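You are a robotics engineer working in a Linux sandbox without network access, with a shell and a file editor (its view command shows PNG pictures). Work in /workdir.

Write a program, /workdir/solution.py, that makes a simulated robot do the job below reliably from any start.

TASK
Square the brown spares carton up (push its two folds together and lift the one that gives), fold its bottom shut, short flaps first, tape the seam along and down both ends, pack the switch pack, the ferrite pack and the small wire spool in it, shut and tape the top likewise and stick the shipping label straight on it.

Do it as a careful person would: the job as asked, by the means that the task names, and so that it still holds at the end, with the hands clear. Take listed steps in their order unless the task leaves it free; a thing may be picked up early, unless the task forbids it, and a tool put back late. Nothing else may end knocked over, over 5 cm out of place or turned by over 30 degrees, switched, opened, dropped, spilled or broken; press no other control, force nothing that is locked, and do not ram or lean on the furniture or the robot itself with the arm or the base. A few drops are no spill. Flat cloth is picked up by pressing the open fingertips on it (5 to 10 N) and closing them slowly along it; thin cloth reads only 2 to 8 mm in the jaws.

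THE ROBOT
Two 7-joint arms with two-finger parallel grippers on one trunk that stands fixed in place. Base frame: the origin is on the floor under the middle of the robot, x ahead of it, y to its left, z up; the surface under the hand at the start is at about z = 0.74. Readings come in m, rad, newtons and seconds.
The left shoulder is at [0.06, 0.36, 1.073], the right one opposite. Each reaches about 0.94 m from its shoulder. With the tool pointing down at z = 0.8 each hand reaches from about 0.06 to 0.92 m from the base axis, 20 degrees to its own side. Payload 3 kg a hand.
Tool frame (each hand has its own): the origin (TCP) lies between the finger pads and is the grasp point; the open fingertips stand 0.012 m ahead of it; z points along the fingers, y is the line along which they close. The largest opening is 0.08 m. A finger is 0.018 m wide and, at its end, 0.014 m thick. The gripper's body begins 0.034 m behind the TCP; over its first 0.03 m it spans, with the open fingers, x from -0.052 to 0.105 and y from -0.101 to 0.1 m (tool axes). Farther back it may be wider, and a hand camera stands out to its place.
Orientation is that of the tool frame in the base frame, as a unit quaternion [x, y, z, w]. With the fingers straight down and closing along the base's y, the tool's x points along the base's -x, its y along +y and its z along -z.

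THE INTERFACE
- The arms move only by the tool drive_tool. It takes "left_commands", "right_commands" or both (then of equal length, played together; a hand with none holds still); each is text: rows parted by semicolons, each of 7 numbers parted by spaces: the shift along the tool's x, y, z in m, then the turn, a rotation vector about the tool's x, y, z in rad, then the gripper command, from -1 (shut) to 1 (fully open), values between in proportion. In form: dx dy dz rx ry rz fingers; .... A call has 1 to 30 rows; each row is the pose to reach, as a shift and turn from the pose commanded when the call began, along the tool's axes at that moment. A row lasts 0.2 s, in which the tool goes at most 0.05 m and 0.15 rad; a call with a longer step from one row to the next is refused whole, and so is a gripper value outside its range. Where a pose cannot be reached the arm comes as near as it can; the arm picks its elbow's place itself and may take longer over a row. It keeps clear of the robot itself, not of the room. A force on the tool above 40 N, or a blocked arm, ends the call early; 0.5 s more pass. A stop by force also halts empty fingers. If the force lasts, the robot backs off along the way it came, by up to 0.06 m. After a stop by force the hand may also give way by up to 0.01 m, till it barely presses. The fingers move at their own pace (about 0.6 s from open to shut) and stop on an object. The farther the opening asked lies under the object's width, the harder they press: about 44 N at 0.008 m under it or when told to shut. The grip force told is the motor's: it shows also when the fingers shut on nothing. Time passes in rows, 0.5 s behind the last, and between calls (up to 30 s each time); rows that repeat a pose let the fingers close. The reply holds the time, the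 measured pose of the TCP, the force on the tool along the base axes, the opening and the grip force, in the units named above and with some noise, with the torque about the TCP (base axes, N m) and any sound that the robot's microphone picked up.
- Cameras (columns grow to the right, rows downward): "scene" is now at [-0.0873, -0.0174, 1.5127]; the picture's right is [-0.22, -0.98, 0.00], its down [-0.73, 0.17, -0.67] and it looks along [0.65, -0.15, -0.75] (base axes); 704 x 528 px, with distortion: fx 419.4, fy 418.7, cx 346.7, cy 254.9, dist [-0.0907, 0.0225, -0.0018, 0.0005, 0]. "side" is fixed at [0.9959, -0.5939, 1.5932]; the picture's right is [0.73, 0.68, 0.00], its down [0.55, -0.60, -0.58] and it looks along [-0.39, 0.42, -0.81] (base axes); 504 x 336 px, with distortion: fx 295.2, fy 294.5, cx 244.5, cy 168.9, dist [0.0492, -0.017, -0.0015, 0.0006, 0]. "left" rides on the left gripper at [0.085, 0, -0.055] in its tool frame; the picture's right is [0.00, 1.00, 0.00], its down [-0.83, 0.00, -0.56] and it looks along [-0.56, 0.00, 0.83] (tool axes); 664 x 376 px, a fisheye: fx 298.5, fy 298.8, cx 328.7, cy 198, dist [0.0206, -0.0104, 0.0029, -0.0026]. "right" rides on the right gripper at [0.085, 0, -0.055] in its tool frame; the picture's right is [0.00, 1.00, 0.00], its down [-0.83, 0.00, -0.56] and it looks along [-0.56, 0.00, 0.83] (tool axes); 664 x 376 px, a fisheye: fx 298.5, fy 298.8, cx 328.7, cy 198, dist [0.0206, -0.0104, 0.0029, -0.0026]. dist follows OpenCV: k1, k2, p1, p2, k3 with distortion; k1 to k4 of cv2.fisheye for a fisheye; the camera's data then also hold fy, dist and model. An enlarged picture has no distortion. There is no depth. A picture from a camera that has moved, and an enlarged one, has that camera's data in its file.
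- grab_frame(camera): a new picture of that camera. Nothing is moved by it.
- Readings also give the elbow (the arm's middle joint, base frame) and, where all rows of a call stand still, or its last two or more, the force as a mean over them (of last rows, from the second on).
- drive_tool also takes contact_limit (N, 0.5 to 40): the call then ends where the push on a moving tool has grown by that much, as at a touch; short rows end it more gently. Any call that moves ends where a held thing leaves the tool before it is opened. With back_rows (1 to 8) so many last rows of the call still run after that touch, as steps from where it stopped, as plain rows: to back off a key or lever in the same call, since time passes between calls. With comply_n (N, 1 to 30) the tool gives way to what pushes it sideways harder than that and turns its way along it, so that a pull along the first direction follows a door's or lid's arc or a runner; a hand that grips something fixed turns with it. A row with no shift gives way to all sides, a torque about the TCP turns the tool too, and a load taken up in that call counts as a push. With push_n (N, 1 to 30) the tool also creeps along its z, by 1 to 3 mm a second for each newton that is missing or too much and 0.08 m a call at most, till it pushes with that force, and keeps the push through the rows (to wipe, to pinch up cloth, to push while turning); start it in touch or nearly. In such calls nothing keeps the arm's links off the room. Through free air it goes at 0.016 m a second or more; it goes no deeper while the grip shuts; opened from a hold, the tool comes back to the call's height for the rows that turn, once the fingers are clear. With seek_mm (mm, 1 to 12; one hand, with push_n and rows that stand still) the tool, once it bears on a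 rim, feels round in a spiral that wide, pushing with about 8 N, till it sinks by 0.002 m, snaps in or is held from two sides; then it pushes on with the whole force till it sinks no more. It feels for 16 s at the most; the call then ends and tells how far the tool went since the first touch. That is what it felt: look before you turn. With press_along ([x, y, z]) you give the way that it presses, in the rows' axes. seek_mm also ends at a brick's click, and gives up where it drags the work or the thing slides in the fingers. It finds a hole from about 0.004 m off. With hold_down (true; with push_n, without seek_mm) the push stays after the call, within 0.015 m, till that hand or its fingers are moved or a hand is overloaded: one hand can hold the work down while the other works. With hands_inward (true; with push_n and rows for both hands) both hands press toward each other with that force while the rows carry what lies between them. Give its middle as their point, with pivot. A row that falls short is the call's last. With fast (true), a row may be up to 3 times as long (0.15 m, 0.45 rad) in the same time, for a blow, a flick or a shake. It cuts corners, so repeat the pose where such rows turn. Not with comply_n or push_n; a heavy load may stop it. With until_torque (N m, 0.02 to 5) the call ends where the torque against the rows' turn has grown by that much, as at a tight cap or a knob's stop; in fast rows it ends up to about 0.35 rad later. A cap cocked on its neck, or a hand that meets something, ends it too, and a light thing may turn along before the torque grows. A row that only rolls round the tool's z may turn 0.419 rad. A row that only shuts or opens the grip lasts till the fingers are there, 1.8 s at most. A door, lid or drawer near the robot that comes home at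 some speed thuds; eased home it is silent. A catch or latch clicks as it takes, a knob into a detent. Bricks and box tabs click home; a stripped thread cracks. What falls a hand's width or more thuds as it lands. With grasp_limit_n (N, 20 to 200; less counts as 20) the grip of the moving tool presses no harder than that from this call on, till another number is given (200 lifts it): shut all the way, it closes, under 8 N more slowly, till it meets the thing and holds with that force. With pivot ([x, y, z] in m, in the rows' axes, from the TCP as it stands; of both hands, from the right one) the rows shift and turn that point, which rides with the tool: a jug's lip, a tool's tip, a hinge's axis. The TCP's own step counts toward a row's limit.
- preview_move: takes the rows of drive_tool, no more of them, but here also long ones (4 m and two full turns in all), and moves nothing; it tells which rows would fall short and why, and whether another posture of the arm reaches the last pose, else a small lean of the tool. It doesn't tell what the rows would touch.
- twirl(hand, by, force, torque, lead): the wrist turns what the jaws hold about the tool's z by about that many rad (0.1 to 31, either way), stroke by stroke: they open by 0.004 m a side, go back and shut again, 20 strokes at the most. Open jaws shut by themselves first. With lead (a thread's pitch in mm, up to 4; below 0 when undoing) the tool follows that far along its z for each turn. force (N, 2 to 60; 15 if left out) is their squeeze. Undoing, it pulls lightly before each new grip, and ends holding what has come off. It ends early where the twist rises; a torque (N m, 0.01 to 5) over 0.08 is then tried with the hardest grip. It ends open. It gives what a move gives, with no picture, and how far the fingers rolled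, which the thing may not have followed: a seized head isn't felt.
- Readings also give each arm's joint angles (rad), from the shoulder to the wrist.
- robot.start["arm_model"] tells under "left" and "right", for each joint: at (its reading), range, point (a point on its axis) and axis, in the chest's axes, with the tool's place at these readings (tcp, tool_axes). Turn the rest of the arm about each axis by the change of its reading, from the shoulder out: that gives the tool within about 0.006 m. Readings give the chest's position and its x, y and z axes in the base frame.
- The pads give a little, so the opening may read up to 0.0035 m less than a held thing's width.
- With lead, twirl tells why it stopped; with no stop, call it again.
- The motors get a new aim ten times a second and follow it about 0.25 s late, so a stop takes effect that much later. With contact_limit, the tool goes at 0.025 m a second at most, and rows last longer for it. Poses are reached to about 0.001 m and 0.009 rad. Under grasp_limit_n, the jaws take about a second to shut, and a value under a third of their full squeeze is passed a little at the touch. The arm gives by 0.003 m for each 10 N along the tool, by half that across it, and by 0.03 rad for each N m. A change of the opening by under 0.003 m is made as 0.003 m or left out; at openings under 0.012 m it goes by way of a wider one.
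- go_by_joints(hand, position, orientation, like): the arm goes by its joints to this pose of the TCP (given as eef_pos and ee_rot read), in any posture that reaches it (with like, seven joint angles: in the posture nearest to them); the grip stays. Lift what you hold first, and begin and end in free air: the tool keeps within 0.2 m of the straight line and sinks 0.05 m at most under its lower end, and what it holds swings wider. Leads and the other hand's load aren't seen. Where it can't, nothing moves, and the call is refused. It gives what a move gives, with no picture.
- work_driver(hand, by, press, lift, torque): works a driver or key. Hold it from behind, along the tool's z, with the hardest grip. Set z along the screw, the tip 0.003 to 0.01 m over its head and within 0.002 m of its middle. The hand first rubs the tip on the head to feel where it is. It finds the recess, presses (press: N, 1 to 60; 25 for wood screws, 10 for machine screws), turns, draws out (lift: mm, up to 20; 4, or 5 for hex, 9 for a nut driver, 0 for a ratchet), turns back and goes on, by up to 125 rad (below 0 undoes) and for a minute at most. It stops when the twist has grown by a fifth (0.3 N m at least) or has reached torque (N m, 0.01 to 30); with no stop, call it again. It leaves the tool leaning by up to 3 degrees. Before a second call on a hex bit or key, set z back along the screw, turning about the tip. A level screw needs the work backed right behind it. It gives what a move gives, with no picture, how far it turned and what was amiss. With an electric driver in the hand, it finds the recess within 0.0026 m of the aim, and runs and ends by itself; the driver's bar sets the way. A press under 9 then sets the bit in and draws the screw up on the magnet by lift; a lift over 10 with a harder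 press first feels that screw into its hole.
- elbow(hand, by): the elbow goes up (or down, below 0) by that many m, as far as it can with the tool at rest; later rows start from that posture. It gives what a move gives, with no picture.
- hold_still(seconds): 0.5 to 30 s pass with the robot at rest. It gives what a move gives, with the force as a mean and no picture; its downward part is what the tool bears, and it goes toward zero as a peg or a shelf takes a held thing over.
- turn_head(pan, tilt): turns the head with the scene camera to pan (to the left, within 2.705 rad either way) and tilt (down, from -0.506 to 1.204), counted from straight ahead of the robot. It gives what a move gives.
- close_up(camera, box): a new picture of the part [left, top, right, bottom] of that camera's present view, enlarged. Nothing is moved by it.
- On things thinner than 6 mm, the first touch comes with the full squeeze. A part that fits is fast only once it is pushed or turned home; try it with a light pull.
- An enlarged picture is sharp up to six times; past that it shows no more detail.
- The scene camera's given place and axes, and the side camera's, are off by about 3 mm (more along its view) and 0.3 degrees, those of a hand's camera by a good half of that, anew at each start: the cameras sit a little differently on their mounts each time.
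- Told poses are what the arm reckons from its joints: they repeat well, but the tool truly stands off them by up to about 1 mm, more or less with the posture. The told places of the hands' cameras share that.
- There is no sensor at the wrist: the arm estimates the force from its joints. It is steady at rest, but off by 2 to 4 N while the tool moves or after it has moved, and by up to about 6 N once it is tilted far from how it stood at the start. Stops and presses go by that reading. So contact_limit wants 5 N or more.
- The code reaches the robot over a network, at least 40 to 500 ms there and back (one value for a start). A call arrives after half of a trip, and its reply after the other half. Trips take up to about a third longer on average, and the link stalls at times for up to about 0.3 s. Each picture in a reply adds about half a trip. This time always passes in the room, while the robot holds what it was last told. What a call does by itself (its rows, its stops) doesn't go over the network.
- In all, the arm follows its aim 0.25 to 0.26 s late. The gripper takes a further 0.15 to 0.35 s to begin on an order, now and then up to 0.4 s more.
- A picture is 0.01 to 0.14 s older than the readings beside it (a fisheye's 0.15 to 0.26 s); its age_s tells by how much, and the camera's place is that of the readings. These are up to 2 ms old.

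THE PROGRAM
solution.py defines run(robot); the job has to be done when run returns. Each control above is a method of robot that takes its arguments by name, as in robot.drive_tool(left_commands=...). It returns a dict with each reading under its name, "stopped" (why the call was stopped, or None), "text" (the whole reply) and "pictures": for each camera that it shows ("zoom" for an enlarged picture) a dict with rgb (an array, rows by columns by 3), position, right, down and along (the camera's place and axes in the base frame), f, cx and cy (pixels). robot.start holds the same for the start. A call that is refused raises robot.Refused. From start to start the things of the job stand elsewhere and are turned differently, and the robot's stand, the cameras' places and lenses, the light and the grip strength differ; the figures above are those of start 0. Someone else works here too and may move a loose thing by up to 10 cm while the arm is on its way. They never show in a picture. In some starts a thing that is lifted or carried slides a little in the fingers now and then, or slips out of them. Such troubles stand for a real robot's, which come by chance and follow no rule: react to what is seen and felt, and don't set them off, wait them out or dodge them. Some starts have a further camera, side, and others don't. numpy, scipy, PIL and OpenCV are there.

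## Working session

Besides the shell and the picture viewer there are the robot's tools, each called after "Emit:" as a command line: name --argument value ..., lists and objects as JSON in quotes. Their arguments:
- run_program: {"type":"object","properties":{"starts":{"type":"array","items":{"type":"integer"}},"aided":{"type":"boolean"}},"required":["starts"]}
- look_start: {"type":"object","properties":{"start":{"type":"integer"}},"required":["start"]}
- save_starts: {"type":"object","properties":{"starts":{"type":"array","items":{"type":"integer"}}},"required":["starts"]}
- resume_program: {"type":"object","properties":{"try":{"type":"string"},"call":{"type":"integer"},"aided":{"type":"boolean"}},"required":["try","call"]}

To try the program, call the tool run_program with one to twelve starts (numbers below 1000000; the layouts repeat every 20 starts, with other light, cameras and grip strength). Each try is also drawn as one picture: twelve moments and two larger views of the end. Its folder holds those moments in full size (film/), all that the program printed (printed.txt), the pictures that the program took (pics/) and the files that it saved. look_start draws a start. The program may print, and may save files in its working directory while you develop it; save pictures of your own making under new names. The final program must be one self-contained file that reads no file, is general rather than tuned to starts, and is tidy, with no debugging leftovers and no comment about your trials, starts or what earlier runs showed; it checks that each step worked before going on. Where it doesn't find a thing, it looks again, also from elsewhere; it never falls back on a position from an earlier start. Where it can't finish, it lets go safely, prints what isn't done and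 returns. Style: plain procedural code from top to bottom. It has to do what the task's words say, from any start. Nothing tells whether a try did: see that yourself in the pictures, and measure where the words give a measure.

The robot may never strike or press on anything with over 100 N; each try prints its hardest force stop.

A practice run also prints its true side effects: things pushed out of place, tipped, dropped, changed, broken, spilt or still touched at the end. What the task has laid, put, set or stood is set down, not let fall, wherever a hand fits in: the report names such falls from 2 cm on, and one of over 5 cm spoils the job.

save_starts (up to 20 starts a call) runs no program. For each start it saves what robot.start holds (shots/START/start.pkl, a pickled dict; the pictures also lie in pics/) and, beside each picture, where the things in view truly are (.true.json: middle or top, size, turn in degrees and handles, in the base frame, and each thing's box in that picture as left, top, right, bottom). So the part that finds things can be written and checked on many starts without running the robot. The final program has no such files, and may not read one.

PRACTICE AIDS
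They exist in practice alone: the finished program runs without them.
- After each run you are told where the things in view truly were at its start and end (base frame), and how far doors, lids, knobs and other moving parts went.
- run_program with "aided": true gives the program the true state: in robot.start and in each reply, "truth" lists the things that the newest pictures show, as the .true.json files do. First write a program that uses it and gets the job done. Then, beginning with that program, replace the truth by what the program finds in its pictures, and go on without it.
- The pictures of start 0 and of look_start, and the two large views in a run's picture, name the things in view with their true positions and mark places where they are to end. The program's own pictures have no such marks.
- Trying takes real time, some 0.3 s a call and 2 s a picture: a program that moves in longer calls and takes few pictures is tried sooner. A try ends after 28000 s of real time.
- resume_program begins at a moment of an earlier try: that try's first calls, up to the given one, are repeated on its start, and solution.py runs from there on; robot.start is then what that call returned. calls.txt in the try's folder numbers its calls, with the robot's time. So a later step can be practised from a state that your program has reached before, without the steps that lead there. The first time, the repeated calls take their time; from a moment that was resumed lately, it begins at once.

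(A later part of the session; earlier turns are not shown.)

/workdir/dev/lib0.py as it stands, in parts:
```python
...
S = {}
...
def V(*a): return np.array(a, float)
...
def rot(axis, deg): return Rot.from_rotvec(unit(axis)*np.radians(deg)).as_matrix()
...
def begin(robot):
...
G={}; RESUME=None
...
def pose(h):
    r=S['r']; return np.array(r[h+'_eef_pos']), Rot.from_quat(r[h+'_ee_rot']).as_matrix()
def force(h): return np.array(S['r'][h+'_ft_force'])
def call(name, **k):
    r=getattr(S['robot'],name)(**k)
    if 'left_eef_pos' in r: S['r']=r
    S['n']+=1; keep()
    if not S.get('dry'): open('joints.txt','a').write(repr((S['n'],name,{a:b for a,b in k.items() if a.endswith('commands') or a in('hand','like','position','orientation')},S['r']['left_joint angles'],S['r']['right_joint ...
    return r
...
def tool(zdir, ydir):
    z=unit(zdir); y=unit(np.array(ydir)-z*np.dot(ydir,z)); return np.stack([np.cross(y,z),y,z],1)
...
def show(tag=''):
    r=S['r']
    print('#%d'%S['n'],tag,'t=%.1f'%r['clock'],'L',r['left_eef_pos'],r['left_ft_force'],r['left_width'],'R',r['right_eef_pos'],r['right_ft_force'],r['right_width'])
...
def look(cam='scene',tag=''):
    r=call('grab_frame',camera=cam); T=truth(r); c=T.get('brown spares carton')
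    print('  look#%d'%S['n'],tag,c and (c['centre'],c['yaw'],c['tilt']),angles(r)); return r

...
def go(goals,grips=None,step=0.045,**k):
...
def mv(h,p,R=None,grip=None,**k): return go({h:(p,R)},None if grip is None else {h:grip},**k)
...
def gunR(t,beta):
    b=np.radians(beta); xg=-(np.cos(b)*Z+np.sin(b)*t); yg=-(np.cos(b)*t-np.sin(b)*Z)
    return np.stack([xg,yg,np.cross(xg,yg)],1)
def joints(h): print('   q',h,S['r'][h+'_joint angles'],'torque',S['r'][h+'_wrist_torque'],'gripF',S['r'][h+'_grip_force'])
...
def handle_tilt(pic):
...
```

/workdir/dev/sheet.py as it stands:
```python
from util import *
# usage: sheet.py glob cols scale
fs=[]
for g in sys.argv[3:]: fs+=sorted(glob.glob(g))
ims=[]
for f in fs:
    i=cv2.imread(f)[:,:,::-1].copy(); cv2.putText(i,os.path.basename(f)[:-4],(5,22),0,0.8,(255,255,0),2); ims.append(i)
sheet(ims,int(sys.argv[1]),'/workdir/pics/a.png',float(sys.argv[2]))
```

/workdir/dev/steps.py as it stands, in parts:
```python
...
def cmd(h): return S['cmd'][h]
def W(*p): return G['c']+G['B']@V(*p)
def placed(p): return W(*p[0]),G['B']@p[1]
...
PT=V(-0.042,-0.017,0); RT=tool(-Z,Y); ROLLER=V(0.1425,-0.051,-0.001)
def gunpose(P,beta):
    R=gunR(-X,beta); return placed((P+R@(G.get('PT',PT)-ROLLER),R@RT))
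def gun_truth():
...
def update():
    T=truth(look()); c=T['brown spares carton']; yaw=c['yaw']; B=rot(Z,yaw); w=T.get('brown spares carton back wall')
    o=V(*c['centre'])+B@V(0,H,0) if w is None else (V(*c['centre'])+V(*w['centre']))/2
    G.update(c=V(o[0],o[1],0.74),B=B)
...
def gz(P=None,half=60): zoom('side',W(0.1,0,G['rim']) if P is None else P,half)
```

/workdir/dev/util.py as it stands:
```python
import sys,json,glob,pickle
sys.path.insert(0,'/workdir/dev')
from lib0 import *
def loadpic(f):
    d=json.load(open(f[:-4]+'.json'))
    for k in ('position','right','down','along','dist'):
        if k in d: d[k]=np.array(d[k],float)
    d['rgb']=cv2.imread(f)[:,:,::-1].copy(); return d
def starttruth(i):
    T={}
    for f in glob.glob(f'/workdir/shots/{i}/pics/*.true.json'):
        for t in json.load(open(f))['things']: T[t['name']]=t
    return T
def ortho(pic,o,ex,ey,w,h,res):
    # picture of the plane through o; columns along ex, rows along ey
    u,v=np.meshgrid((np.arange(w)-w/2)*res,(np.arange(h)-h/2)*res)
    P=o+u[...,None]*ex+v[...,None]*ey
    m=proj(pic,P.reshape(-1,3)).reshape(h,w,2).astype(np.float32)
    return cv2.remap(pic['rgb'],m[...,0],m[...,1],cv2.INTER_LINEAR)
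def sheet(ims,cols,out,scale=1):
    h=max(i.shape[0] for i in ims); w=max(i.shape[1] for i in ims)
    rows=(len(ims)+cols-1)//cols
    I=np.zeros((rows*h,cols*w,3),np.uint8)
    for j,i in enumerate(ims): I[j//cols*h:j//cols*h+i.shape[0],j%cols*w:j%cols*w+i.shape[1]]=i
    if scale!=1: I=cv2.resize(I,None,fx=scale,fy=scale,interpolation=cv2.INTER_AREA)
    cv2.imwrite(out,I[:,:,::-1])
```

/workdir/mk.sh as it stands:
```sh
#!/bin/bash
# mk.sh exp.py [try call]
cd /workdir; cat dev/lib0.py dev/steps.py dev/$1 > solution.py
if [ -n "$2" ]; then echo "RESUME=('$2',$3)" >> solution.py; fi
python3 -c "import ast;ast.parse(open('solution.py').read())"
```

Emit:
resume_program --try "040_start16" --call 66 --aided true

```text
start 16: the program ran to its end; ended at 161 s after 20 calls; force stops 0; side effects: spares carton back bottom is still touched; spares carton front bottom is still touched; spares gun is still touched; picture: runs/043_start16/film.png
truly, at the start (base frame, m): brown spares carton middle [0.479, -0.062, 0.742], turned -93.0 degrees; switch pack middle [0.417, 0.214, 0.757], turned -89.0 degrees; brown spares carton inside top [0.44, -0.06, 0.818], turned -93.0 degrees; ferrite pack middle [0.513, 0.177, 0.756], turned -108.0 degrees; small wire spool middle [0.454, 0.323, 0.756], turned 88.0 degrees; shipping label middle [0.605, 0.289, 0.815], turned -95.0 degrees; label feeder middle [0.638, 0.286, 0.777], turned -95.0 degrees; carton leaflet middle [0.88, -0.137, 0.873], turned -86.0 degrees; brown spares carton front top flap middle [0.563, -0.066, 0.742], turned to 0.0 degrees (shut 90.0, open 0.0); brown spares carton left top flap middle [0.561, -0.031, 0.748], turned to 0.0 degrees (shut 90.0, open 0.0); brown spares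 carton back top flap middle [0.555, -0.216, 0.751], turned to 0.0 degrees (shut 90.0, open 0.0); brown spares carton left wall middle [0.481, -0.027, 0.748], turned to 2.0 degrees (shut 90.0, open 0.0); brown spares carton back wall middle [0.472, -0.211, 0.751], turned to 178.0 degrees (shut 90.0, open 0.0); brown spares carton left bottom flap middle [0.401, -0.022, 0.748], turned to 0.0 degrees (shut 90.0, open 0.0); brown spares carton front bottom flap middle [0.396, -0.057, 0.742], turned to 0.0 degrees (shut 90.0, open 0.0); brown spares carton back bottom flap middle [0.388, -0.207, 0.751], turned to 0.0 degrees (shut 90.0, open 0.0)
truly, at the end (base frame, m): brown spares carton middle [0.463, -0.186, 0.861], turned 1.0 degrees; switch pack middle [0.417, 0.214, 0.757], turned -89.0 degrees; ferrite pack middle [0.513, 0.177, 0.756], turned -108.0 degrees; small wire spool middle [0.454, 0.323, 0.756], turned 88.0 degrees; shipping label middle [0.605, 0.289, 0.815], turned -95.0 degrees; brown spares carton left bottom flap middle [0.391, -0.112, 0.903], turned to 89.7 degrees (shut 90.0, open 0.0); brown spares carton front bottom flap middle [0.462, -0.148, 0.908], turned to 89.3 degrees (shut 90.0, open 0.0); brown spares carton back bottom flap middle [0.468, -0.071, 0.912], turned to 82.3 degrees (shut 90.0, open 0.0); red tape gun middle [0.692, -0.107, 1.088], turned 179.0 degrees; brown spares carton left wall middle [0.353, -0.111, 0.861], turned to 87.4 degrees (shut 90.0, open 0.0); brown spares carton back wall middle [0.468, -0.033, 0.861], turned to 92.6 degrees (shut 90.0, open 0.0); brown spares carton right bottom flap middle [0.539, -0.107, 0.903], turned to 89.6 degrees (shut 90.0, open 0.0); brown spares carton left top flap middle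 [0.352, -0.111, 0.782], turned to -1.3 degrees (shut 90.0, open 0.0); brown spares carton right wall middle [0.577, -0.108, 0.861], turned to 87.4 degrees (shut 90.0, open 0.0); brown spares carton back top flap middle [0.468, -0.033, 0.778], turned to -0.1 degrees (shut 90.0, open 0.0); brown spares carton right top flap middle [0.576, -0.109, 0.782], turned to 0.7 degrees (shut 90.0, open 0.0)
truly, parts that move: brown spares carton front top flap turns from 90 (shut) to 0 (open) degrees: 0 at the start, 0 to 1.6 on the way, 1.4 at the end; brown spares carton left top flap turns from 90 (shut) to 0 (open) degrees: 0 at the start, -1.3 to 0 on the way, -1.3 at the end; brown spares carton back top flap turns from 90 (shut) to 0 (open) degrees: 0 at the start, -0.5 to 1 on the way, -0.1 at the end; brown spares carton left wall turns from 90 (shut) to 0 (open) degrees: 2 at the start, 2 to 87.6 on the way, 87.4 at the end; brown spares carton back wall turns from 90 (shut) to 0 (open) degrees: 178 at the start, 92.4 to 178 on the way, 92.6 at the end; brown spares carton left bottom flap turns from 90 (shut) to 0 (open) degrees: 0 at the start, 0 to 90 on the way, 89.7 at the end; brown spares carton front bottom flap turns from 90 (shut) to 0 (open) degrees: 0 at the start, 0 to 90.3 on the way, 89.3 at the end; brown spares carton back bottom flap turns from 90 (shut) to 0 (open) degrees: 0 at the start, 0 to 90.3 on the way, 82.3 at the end
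#69  t=138.1 L [0.4194, -0.1145, 0.9232] [-1.1, 4.5, 18.8] 0.08 R [0.5094, -0.4766, 0.7688] [1.5, -0.4, 1.4] 0.0521
#70 touch t=140.2 L [0.4194, -0.1148, 0.9251] [2.0, 5.3, 4.7] 0.08 R [0.5088, -0.4763, 0.7566] [1.1, 0.8, 1.1] 0.0521
#71  t=141.5 L [0.4194, -0.1148, 0.9251] [2.5, 4.7, 4.3] 0.08 R [0.5097, -0.4763, 0.7566] [0.6, 0.8, 1.8] 0.0521
#72  t=143.1 L [0.4194, -0.1148, 0.9251] [2.4, 4.9, 4.4] 0.08 R [0.5095, -0.4762, 0.7567] [0.0, 1.3, 0.8] 0.022
  tilt table [-0.1985 -0.024   0.0001  0.0003] 0.022 [-0.12, -0.13, -0.29]
#74  t=145.2 L [0.4194, -0.115, 0.9249] [2.6, 4.9, 3.6] 0.08 R [0.5091, -0.4767, 0.7872] [1.0, 0.9, -4.2] 0.022
  tilt low [ 0.1979 -0.0235  0.0001  0.0004] 0.022 [-0.3, 0.34, -0.03]
  tilt low+3 [ 0.3503 -0.0234  0.0001  0.0004] 0.022 [-0.32, 0.31, -0.12]
#78  t=152.1 L [0.4194, -0.115, 0.9248] [2.6, 4.6, 3.8] 0.08 R [0.5099, -0.4759, 0.9572] [1.4, -0.5, -3.2] 0.022
  tilt high [ 0.6613 -0.023   0.0001  0.0004] 0.022 [-0.06, 0.54, 0.09]
  tilt upright [-0.4064 -0.0245  0.0003  0.0003] 0.022 [-0.14, 0.19, 0.19]
   q right [-1.239, 0.977, 1.508, 2.014, 0.747, 0.941, 1.206] torque [-0.14, 0.19, 0.19] gripF 25.9
  tilt over [-0.8345 -0.025   0.0002  0.0003] 0.022 [-0.51, 0.24, 0.18]
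#83  t=159.1 L [0.4193, -0.115, 0.9248] [2.0, 4.0, 4.1] 0.08 R [0.6817, -0.0941, 1.136] [2.0, -1.4, -0.6] 0.022
  look#86  ([0.463, -0.186, 0.861], 1.0, 90) bb=82 bt=-0 bw=93 fb=89 lb=90 lt=-1 lw=87 rb=90 rt=1 rw=87
```

```bash
cd /workdir
cat > dev/e28.py <<'E'
def ht(tag):
    r=call('grab_frame',camera='right'); print('  tilt',tag,handle_tilt(r['pictures']['right']),S['r']['right_width'],S['r']['right_wrist_torque'])
def run(robot):
    begin(robot); S['cmd']['left']=(pose('left')[0],cmd('left')[1]); rim=G['rim']
    mv('left',cmd('left')[0]-0.004*Z,step=0.003); show(); update()
    xw=L+0.00175+0.012; b=-45
    mv('right',*gunpose(V(xw+0.02,0,rim+0.02),b)); mv('right',*gunpose(V(xw+0.012,0,rim-0.045),b),step=0.02); show(); gz()
    f0=force('right')
    for d in (0.004,0.002,0,-0.002,-0.004,-0.006,-0.008):
        mv('right',*gunpose(V(xw+d,0,rim-0.045),b),step=0.005); show(d)
        if force('right')[0]-f0[0]>6: break
    gz(); look()
    mv('right',*gunpose(V(xw+d,0,rim-0.008),b),step=0.01); show(); gz(); look()
    top=rim+0.00175+0.012
    go({'right':[gunpose(V(xw-0.002,0,rim+0.004),-40),gunpose(V(xw-0.007,0,top-0.003),-35),gunpose(V(xw-0.016,0,top-0.002),-30),gunpose(V(0.085,0,top-0.003),-20)]},step=0.005); show(); gz(); look(); ht('top')
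    mv('right',*gunpose(V(0.085,0,top+0.03),-20),step=0.01); show(); gz(); look()
E
./mk.sh e28.py 043_start16 86
```

```text
(no output)
```

Emit:
resume_program --try "043_start16" --call 86 --aided true

```text
start 16: the program ran to its end; ended at 190 s after 28 calls; force stops 0; side effects: spares carton back bottom is still touched; spares carton front bottom is still touched; spares gun is still touched; picture: runs/044_start16/film.png
truly, at the start (base frame, m): brown spares carton middle [0.479, -0.062, 0.742], turned -93.0 degrees; switch pack middle [0.417, 0.214, 0.757], turned -89.0 degrees; brown spares carton inside top [0.44, -0.06, 0.818], turned -93.0 degrees; ferrite pack middle [0.513, 0.177, 0.756], turned -108.0 degrees; small wire spool middle [0.454, 0.323, 0.756], turned 88.0 degrees; shipping label middle [0.605, 0.289, 0.815], turned -95.0 degrees; label feeder middle [0.638, 0.286, 0.777], turned -95.0 degrees; carton leaflet middle [0.88, -0.137, 0.873], turned -86.0 degrees; brown spares carton front top flap middle [0.563, -0.066, 0.742], turned to 0.0 degrees (shut 90.0, open 0.0); brown spares carton left top flap middle [0.561, -0.031, 0.748], turned to 0.0 degrees (shut 90.0, open 0.0); brown spares carton back top flap middle [0.555, -0.216, 0.751], turned to 0.0 degrees (shut 90.0, open 0.0); brown spares carton left wall middle [0.481, -0.027, 0.748], turned to 2.0 degrees (shut 90.0, open 0.0); brown spares carton back wall middle [0.472, -0.211, 0.751], turned to 178.0 degrees (shut 90.0, open 0.0); brown spares carton left bottom flap middle [0.401, -0.022, 0.748], turned to 0.0 degrees (shut 90.0, open 0.0); brown spares carton front bottom flap middle [0.396, -0.057, 0.742], turned to 0.0 degrees (shut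 90.0, open 0.0); brown spares carton back bottom flap middle [0.388, -0.207, 0.751], turned to 0.0 degrees (shut 90.0, open 0.0)
truly, at the end (base frame, m): brown spares carton middle [0.462, -0.187, 0.861], turned 1.0 degrees; switch pack middle [0.417, 0.214, 0.757], turned -89.0 degrees; ferrite pack middle [0.513, 0.177, 0.756], turned -108.0 degrees; small wire spool middle [0.454, 0.323, 0.756], turned 88.0 degrees; shipping label middle [0.605, 0.289, 0.815], turned -95.0 degrees; brown spares carton left bottom flap middle [0.39, -0.112, 0.903], turned to 90.0 degrees (shut 90.0, open 0.0); brown spares carton front bottom flap middle [0.461, -0.148, 0.907], turned to 90.3 degrees (shut 90.0, open 0.0); brown spares carton back bottom flap middle [0.467, -0.071, 0.912], turned to 83.4 degrees (shut 90.0, open 0.0); red tape gun middle [0.647, -0.109, 1.065], turned 179.0 degrees; brown spares carton left wall middle [0.352, -0.111, 0.861], turned to 87.5 degrees (shut 90.0, open 0.0); brown spares carton back wall middle [0.466, -0.033, 0.861], turned to 92.5 degrees (shut 90.0, open 0.0); brown spares carton right bottom flap middle [0.538, -0.107, 0.903], turned to 90.0 degrees (shut 90.0, open 0.0); brown spares carton left top flap middle [0.351, -0.111, 0.782], turned to -1.3 degrees (shut 90.0, open 0.0); brown spares carton right wall middle [0.576, -0.109, 0.861], turned to 87.5 degrees (shut 90.0, open 0.0); brown spares carton back top flap middle [0.466, -0.033, 0.778], turned to -0.2 degrees (shut 90.0, open 0.0); brown spares carton right top flap middle [0.575, -0.109, 0.782], turned to 0.7 degrees (shut 90.0, open 0.0)
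truly, parts that move: brown spares carton front top flap turns from 90 (shut) to 0 (open) degrees: 0 at the start, 0 to 1.6 on the way, 1.4 at the end; brown spares carton left top flap turns from 90 (shut) to 0 (open) degrees: 0 at the start, -1.3 to 0 on the way, -1.3 at the end; brown spares carton back top flap turns from 90 (shut) to 0 (open) degrees: 0 at the start, -0.5 to 1 on the way, -0.2 at the end; brown spares carton left wall turns from 90 (shut) to 0 (open) degrees: 2 at the start, 2 to 87.6 on the way, 87.5 at the end; brown spares carton back wall turns from 90 (shut) to 0 (open) degrees: 178 at the start, 92.4 to 178 on the way, 92.5 at the end; brown spares carton left bottom flap turns from 90 (shut) to 0 (open) degrees: 0 at the start, 0 to 90 on the way, 90 at the end; brown spares carton front bottom flap turns from 90 (shut) to 0 (open) degrees: 0 at the start, 0 to 90.3 on the way, 90.3 at the end; brown spares carton back bottom flap turns from 90 (shut) to 0 (open) degrees: 0 at the start, 0 to 90.3 on the way, 83.4 at the end
#87  t=162.1 L [0.4192, -0.1156, 0.9234] [0.2, 3.4, 10.9] 0.08 R [0.681, -0.0937, 1.1365] [2.4, 1.3, -1.1] 0.022
  look#88  ([0.463, -0.187, 0.861], 1.0, 90) bb=83 bw=93 fb=90 ft=2 lb=90 lt=-1 lw=87 rb=90 rw=87
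#90  t=166.5 L [0.4192, -0.1154, 0.9234] [-0.3, 4.2, 11.1] 0.08 R [0.7598, -0.0958, 0.9699] [0.4, 0.0, -1.0] 0.022
#93 0.004 t=168.8 L [0.4192, -0.1154, 0.9234] [0.0, 3.8, 10.9] 0.08 R [0.7523, -0.0953, 0.9706] [1.8, -0.8, -2.5] 0.022
#94 0.002 t=170.1 L [0.4192, -0.1154, 0.9234] [0.0, 4.0, 11.1] 0.08 R [0.7503, -0.0954, 0.9706] [1.2, 0.9, -2.1] 0.022
#95 0 t=171.4 L [0.4192, -0.1154, 0.9234] [0.1, 3.9, 10.9] 0.08 R [0.7478, -0.0956, 0.9703] [2.2, -1.7, -1.9] 0.022
#96 -0.002 t=172.8 L [0.4192, -0.1154, 0.9234] [0.3, 3.9, 10.9] 0.08 R [0.7465, -0.0959, 0.9708] [2.2, -2.8, -1.8] 0.022
#97 -0.004 t=174.1 L [0.4192, -0.1154, 0.9234] [-0.1, 3.9, 11.0] 0.08 R [0.7453, -0.0961, 0.9709] [5.6, 0.4, -0.9] 0.022
#98 -0.006 t=175.4 L [0.4192, -0.1154, 0.9234] [-0.4, 4.0, 11.1] 0.08 R [0.7438, -0.0966, 0.971] [7.7, -1.0, -1.6] 0.022
  look#101  ([0.463, -0.187, 0.861], 1.0, 90) bb=83 bt=-0 bw=93 fb=90 ft=1 lb=90 lt=-1 lw=87 rb=90 rw=87
   >> ['heard: rip']
#102  t=178.4 L [0.4192, -0.1154, 0.9234] [-0.4, 3.6, 11.0] 0.08 R [0.7428, -0.0959, 1.008] [5.1, -0.9, -2.1] 0.0223
  look#105  ([0.463, -0.187, 0.861], 1.0, 90) bb=83 bt=-0 bw=93 fb=90 ft=1 lb=90 lt=-1 lw=87 rb=90 rw=87
#106  t=185.8 L [0.4181, -0.1154, 0.9235] [-2.4, 4.5, 10.6] 0.08 R [0.6489, -0.0972, 1.0837] [6.7, 1.0, -0.4] 0.0254
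  look#109  ([0.462, -0.187, 0.861], 1.0, 90) bb=83 bt=-0 bw=92 fb=90 ft=1 lb=90 lt=-1 lw=88 rb=90 rw=88
  tilt top [ 2.9371 -0.0254  0.0001 -0.0095] 0.0254 [-0.39, -0.66, 0.19]
#111  t=189.2 L [0.4181, -0.1154, 0.9235] [-1.2, 3.6, 9.7] 0.08 R [0.6464, -0.0959, 1.1164] [1.0, -1.0, -1.7] 0.022
  look#114  ([0.462, -0.187, 0.861], 1.0, 90) bb=83 bt=-0 bw=92 fb=90 lb=90 lt=-1 lw=88 rb=90 rt=1 rw=88
```

```bash
cd /workdir/dev; python3 sheet.py 3 1.1 "../runs/044_start16/pics/*zoom.png"
```

```text
(no output)
```

View /workdir/pics/a.png

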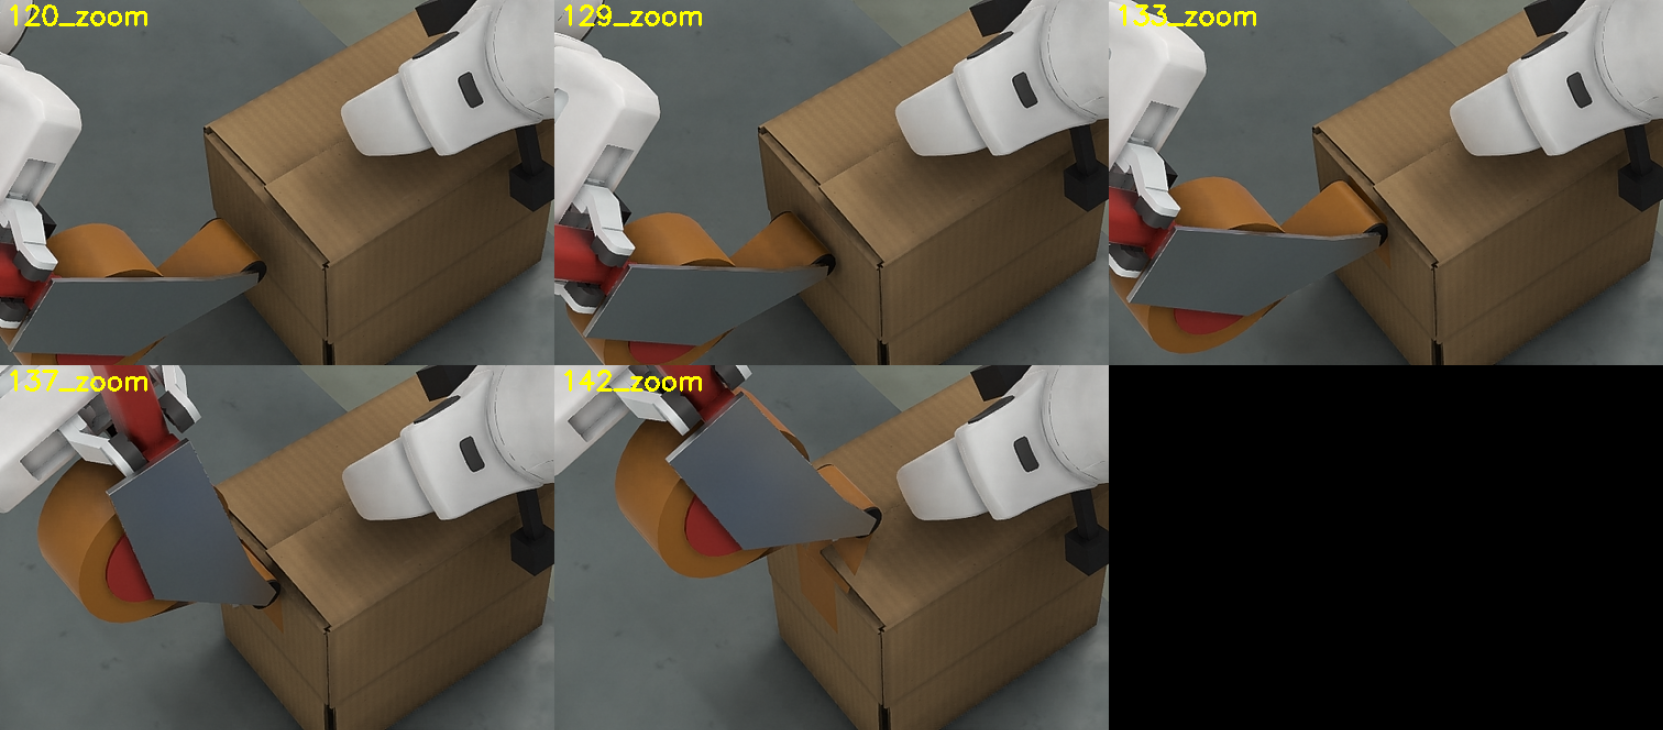

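```bash
cd /workdir
cd dev; python3 - <<'E'
from util import *
a=cv2.imread('../runs/044_start16/pics/142_zoom.png'); print(a.shape)
b=cv2.resize(a[110:290,170:370],None,fx=5,fy=5,interpolation=cv2.INTER_CUBIC); cv2.imwrite('../pics/a.png',b)
E
```

```text
(332, 504, 3)
```

View /workdir/pics/a.png

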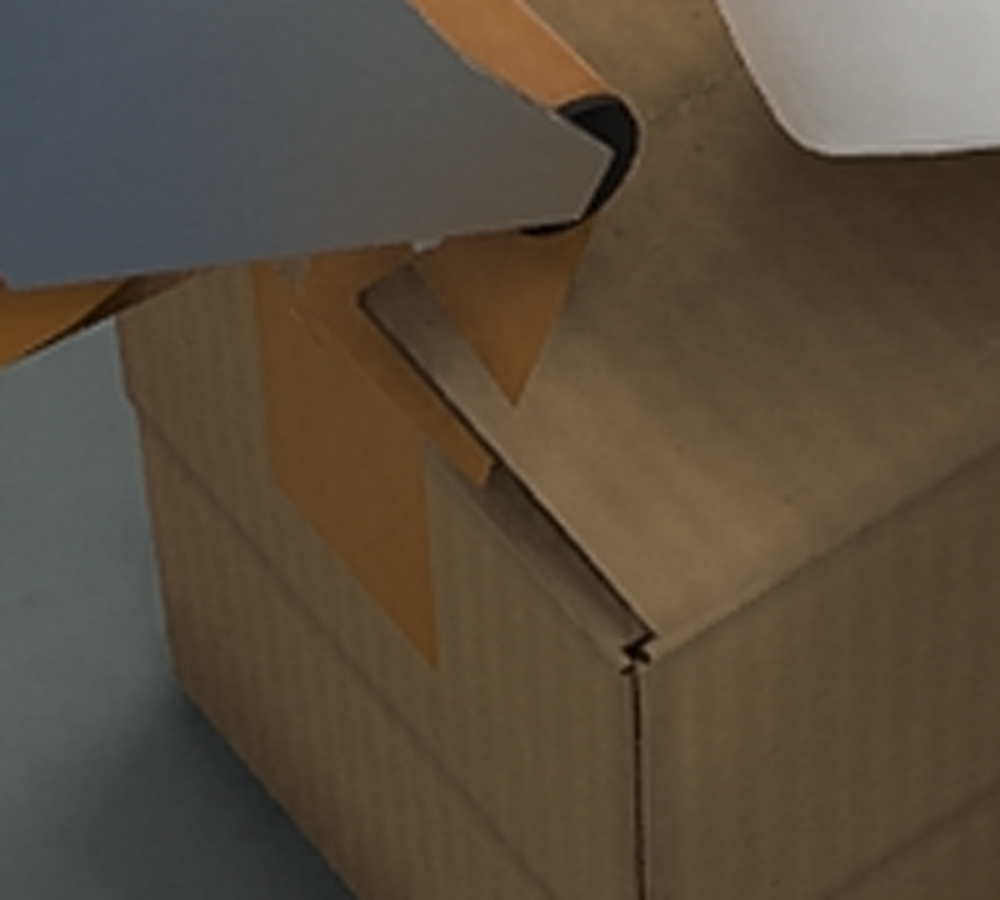

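```bash
cd /workdir/dev; python3 sheet.py 3 0.8 "../runs/043_start16/pics/*right.png" "../runs/044_start16/pics/*right.png"
```

```text
(no output)
```

View /workdir/pics/a.png

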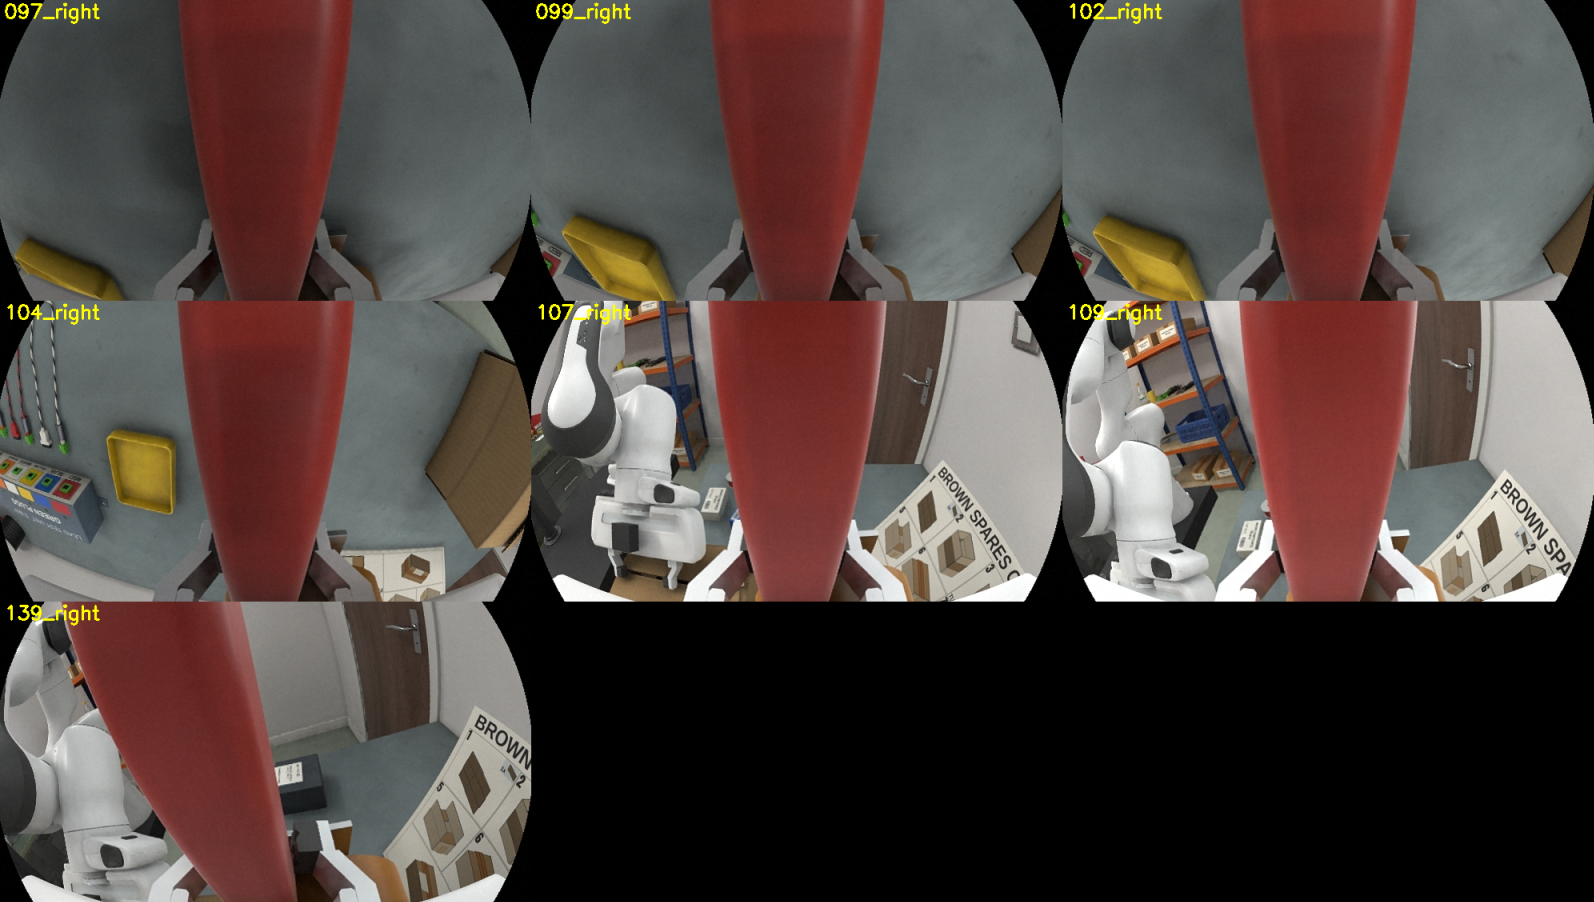

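```bash
cd /workdir; python3 - <<'E'
s=open('dev/steps.py').read()
s=s.replace('''    R=gunR(-X,beta); return placed((P+R@(G.get('PT',PT)-ROLLER),R@RT))''','''    R=gunR(-X,beta); return placed((P+R@(G.get('PT',PT)-ROLLER),R@G.get('RT',RT)))
def in_hand(tag=''):
    m=handle_tilt(call('grab_frame',camera='right')['pictures']['right']); print('  tilt',tag,m,S['r']['right_width'])
    G['RT']=RT@rot(Y,-m[0]); G['PT']=V(G['PT'][0],G['PT'][1],0.0116+m[1]*np.cos(np.radians(m[0])))''')
open('dev/steps.py','w').write(s)
E
cd dev; python3 - <<'E'
from util import *
RT=tool(-Z,Y); th=10
# tail direction in tool frame should be (cos,0,-sin)
print((RT@rot(Y,-th)).T@(-X))
E
cd ..; cat > dev/e29.py <<'E'
def run(robot):
    begin(robot); rim=G['rim']; in_hand(); update()
    top=rim+0.00175+0.012; b=-10
    mv('right',*gunpose(V(0.1,0,top+0.015),b),step=0.01); f0=force('right')
    for d in (0.004,0.001,-0.001,-0.003,-0.005,-0.007):
        mv('right',*gunpose(V(0.1,0,top+d),b),step=0.005); show(d)
        if force('right')[2]-f0[2]>9: break
    gz(); look()
    p=cmd('left')[0]
    mv('left',p+0.012*Z,step=0.005); go({'left':[(p+V(0,0.07,0.012),None),(p+V(0,0.07,0),None)]},step=0.015); show(); look()
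    mv('right',*gunpose(V(0.0,0,top+d),0),step=0.008); show(); gz(); look()
    mv('right',*gunpose(V(-0.1,0,top+d),30),step=0.008); show(); gz(W(-0.05,0,rim)); look(); in_hand(); joints('right')
E
./mk.sh e29.py 044_start16 114
```

```text
[ 0.9848  0.     -0.1736]
```

Emit:
resume_program --try "044_start16" --call 114 --aided true

```text
start 16: the program ran to its end; ended at 217 s after 22 calls; force stops 0; side effects: spares carton back bottom is still touched; spares gun is still touched; picture: runs/045_start16/film.png
truly, at the start (base frame, m): brown spares carton middle [0.479, -0.062, 0.742], turned -93.0 degrees; switch pack middle [0.417, 0.214, 0.757], turned -89.0 degrees; brown spares carton inside top [0.44, -0.06, 0.818], turned -93.0 degrees; ferrite pack middle [0.513, 0.177, 0.756], turned -108.0 degrees; small wire spool middle [0.454, 0.323, 0.756], turned 88.0 degrees; shipping label middle [0.605, 0.289, 0.815], turned -95.0 degrees; label feeder middle [0.638, 0.286, 0.777], turned -95.0 degrees; carton leaflet middle [0.88, -0.137, 0.873], turned -86.0 degrees; brown spares carton front top flap middle [0.563, -0.066, 0.742], turned to 0.0 degrees (shut 90.0, open 0.0); brown spares carton left top flap middle [0.561, -0.031, 0.748], turned to 0.0 degrees (shut 90.0, open 0.0); brown spares carton back top flap middle [0.555, -0.216, 0.751], turned to 0.0 degrees (shut 90.0, open 0.0); brown spares carton left wall middle [0.481, -0.027, 0.748], turned to 2.0 degrees (shut 90.0, open 0.0); brown spares carton back wall middle [0.472, -0.211, 0.751], turned to 178.0 degrees (shut 90.0, open 0.0); brown spares carton left bottom flap middle [0.401, -0.022, 0.748], turned to 0.0 degrees (shut 90.0, open 0.0); brown spares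 carton front bottom flap middle [0.396, -0.057, 0.742], turned to 0.0 degrees (shut 90.0, open 0.0); brown spares carton back bottom flap middle [0.388, -0.207, 0.751], turned to 0.0 degrees (shut 90.0, open 0.0)
truly, at the end (base frame, m): brown spares carton middle [0.462, -0.187, 0.861], turned 1.0 degrees; switch pack middle [0.417, 0.214, 0.757], turned -89.0 degrees; brown spares carton inside top [0.461, -0.11, 0.901], turned 1.0 degrees; ferrite pack middle [0.513, 0.177, 0.756], turned -108.0 degrees; small wire spool middle [0.454, 0.323, 0.756], turned 88.0 degrees; shipping label middle [0.605, 0.289, 0.815], turned -95.0 degrees; brown spares carton back bottom flap middle [0.467, -0.071, 0.907], turned to 90.3 degrees (shut 90.0, open 0.0); red tape gun middle [0.342, -0.11, 1.068], turned 0.0 degrees; brown spares carton left bottom flap middle [0.39, -0.112, 0.903], turned to 90.0 degrees (shut 90.0, open 0.0); brown spares carton back wall middle [0.466, -0.033, 0.861], turned to 92.5 degrees (shut 90.0, open 0.0); brown spares carton left wall middle [0.352, -0.111, 0.861], turned to 87.5 degrees (shut 90.0, open 0.0); brown spares carton front bottom flap middle [0.461, -0.148, 0.907], turned to 90.3 degrees (shut 90.0, open 0.0); brown spares carton right bottom flap middle [0.538, -0.108, 0.903], turned to 90.0 degrees (shut 90.0, open 0.0); brown spares carton back top flap middle [0.466, -0.033, 0.778], turned to -0.2 degrees (shut 90.0, open 0.0); brown spares carton left top flap middle [0.351, -0.111, 0.782], turned to -1.3 degrees (shut 90.0, open 0.0); brown spares carton right wall middle [0.576, -0.109, 0.861], turned to 87.5 degrees (shut 90.0, open 0.0)
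truly, parts that move: brown spares carton front top flap turns from 90 (shut) to 0 (open) degrees: 0 at the start, 0 to 0 on the way, 0 at the end; brown spares carton left top flap turns from 90 (shut) to 0 (open) degrees: 0 at the start, -1.3 to 0 on the way, -1.3 at the end; brown spares carton back top flap turns from 90 (shut) to 0 (open) degrees: 0 at the start, -0.3 to 0 on the way, -0.2 at the end; brown spares carton left wall turns from 90 (shut) to 0 (open) degrees: 2 at the start, 2 to 87.5 on the way, 87.5 at the end; brown spares carton back wall turns from 90 (shut) to 0 (open) degrees: 178 at the start, 92.5 to 178 on the way, 92.5 at the end; brown spares carton left bottom flap turns from 90 (shut) to 0 (open) degrees: 0 at the start, 0 to 90 on the way, 90 at the end; brown spares carton front bottom flap turns from 90 (shut) to 0 (open) degrees: 0 at the start, 0 to 90.3 on the way, 90.3 at the end; brown spares carton back bottom flap turns from 90 (shut) to 0 (open) degrees: 0 at the start, 0 to 90.3 on the way, 90.3 at the end
  tilt  [ 0.4625 -0.0249  0.0002  0.0003] 0.022
  look#116  ([0.462, -0.187, 0.861], 1.0, 90) bb=83 bt=-0 bw=92 fb=90 lb=90 lt=-1 lw=88 rb=90 rt=1 rw=88
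#118 0.004 t=194.2 L [0.4183, -0.1154, 0.9234] [-1.0, 4.0, 9.5] 0.08 R [0.6294, -0.0955, 1.1054] [2.8, -1.8, 0.9] 0.022
#119 0.001 t=195.5 L [0.4183, -0.1153, 0.9234] [-1.0, 3.8, 9.1] 0.08 R [0.63, -0.0952, 1.1014] [2.8, -1.4, 1.1] 0.022
   >> ['heard: rip']
#120 -0.001 t=196.8 L [0.4183, -0.1154, 0.9233] [-0.9, 3.7, 9.3] 0.08 R [0.6303, -0.0945, 1.1011] [1.6, -2.0, 5.6] 0.022
#121 -0.003 t=198.2 L [0.4183, -0.1154, 0.9233] [-0.7, 3.7, 9.1] 0.08 R [0.6301, -0.0946, 1.1005] [3.0, -0.6, 10.1] 0.022
  look#124  ([0.462, -0.187, 0.861], 1.0, 90) bb=90 bt=-0 bw=92 fb=90 lb=90 lt=-1 lw=88 rb=90 rt=1 rw=88
#126  t=203.3 L [0.419, -0.0446, 0.9236] [-0.7, 2.6, 12.2] 0.08 R [0.6299, -0.0944, 1.1001] [2.4, 0.3, 8.3] 0.022
  look#127  ([0.462, -0.187, 0.861], 1.0, 90) bb=90 bt=-0 bw=92 fb=90 lb=90 lt=-1 lw=88 rb=90 rw=88
   >> ['heard: rip, rip, rip']
#128  t=208.2 L [0.419, -0.0446, 0.9236] [-0.2, 2.3, 11.7] 0.08 R [0.4982, -0.096, 1.1092] [2.6, 1.1, 9.5] 0.022
  look#131  ([0.462, -0.187, 0.861], 1.0, 90) bb=90 bt=-0 bw=92 fb=90 lb=90 lt=-1 lw=88 rb=90 rw=88
   >> ['right hand out of reach, approached as far as the arm can: row 27 (row 27: joint 4 at its end (1 is at the shoulder); short by 0.004 m and 0.0 rad)', 'heard: rip, rip, rip']
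#132  t=215.4 L [0.4191, -0.0445, 0.9236] [-0.4, 3.3, 11.5] 0.08 R [0.3027, -0.0977, 1.0994] [0.7, -1.1, 1.3] 0.022
  look#135  ([0.462, -0.187, 0.861], 1.0, 90) bb=90 bt=-0 bw=92 fb=90 lb=90 lt=-1 lw=88 rb=90 rw=88
  tilt  [ 0.2286 -0.0238  0.0001  0.0002] 0.022
   q right [-2.14, 0.901, 2.485, 3.033, 1.573, 0.843, 0.234] torque [-0.27, 0.13, 0.19] gripF 26.3
```

```bash
cd /workdir/dev; python3 sheet.py 3 1.0 "../runs/045_start16/pics/*zoom.png" "../runs/045_start16/pics/*scene.png"
```

```text
(no output)
```

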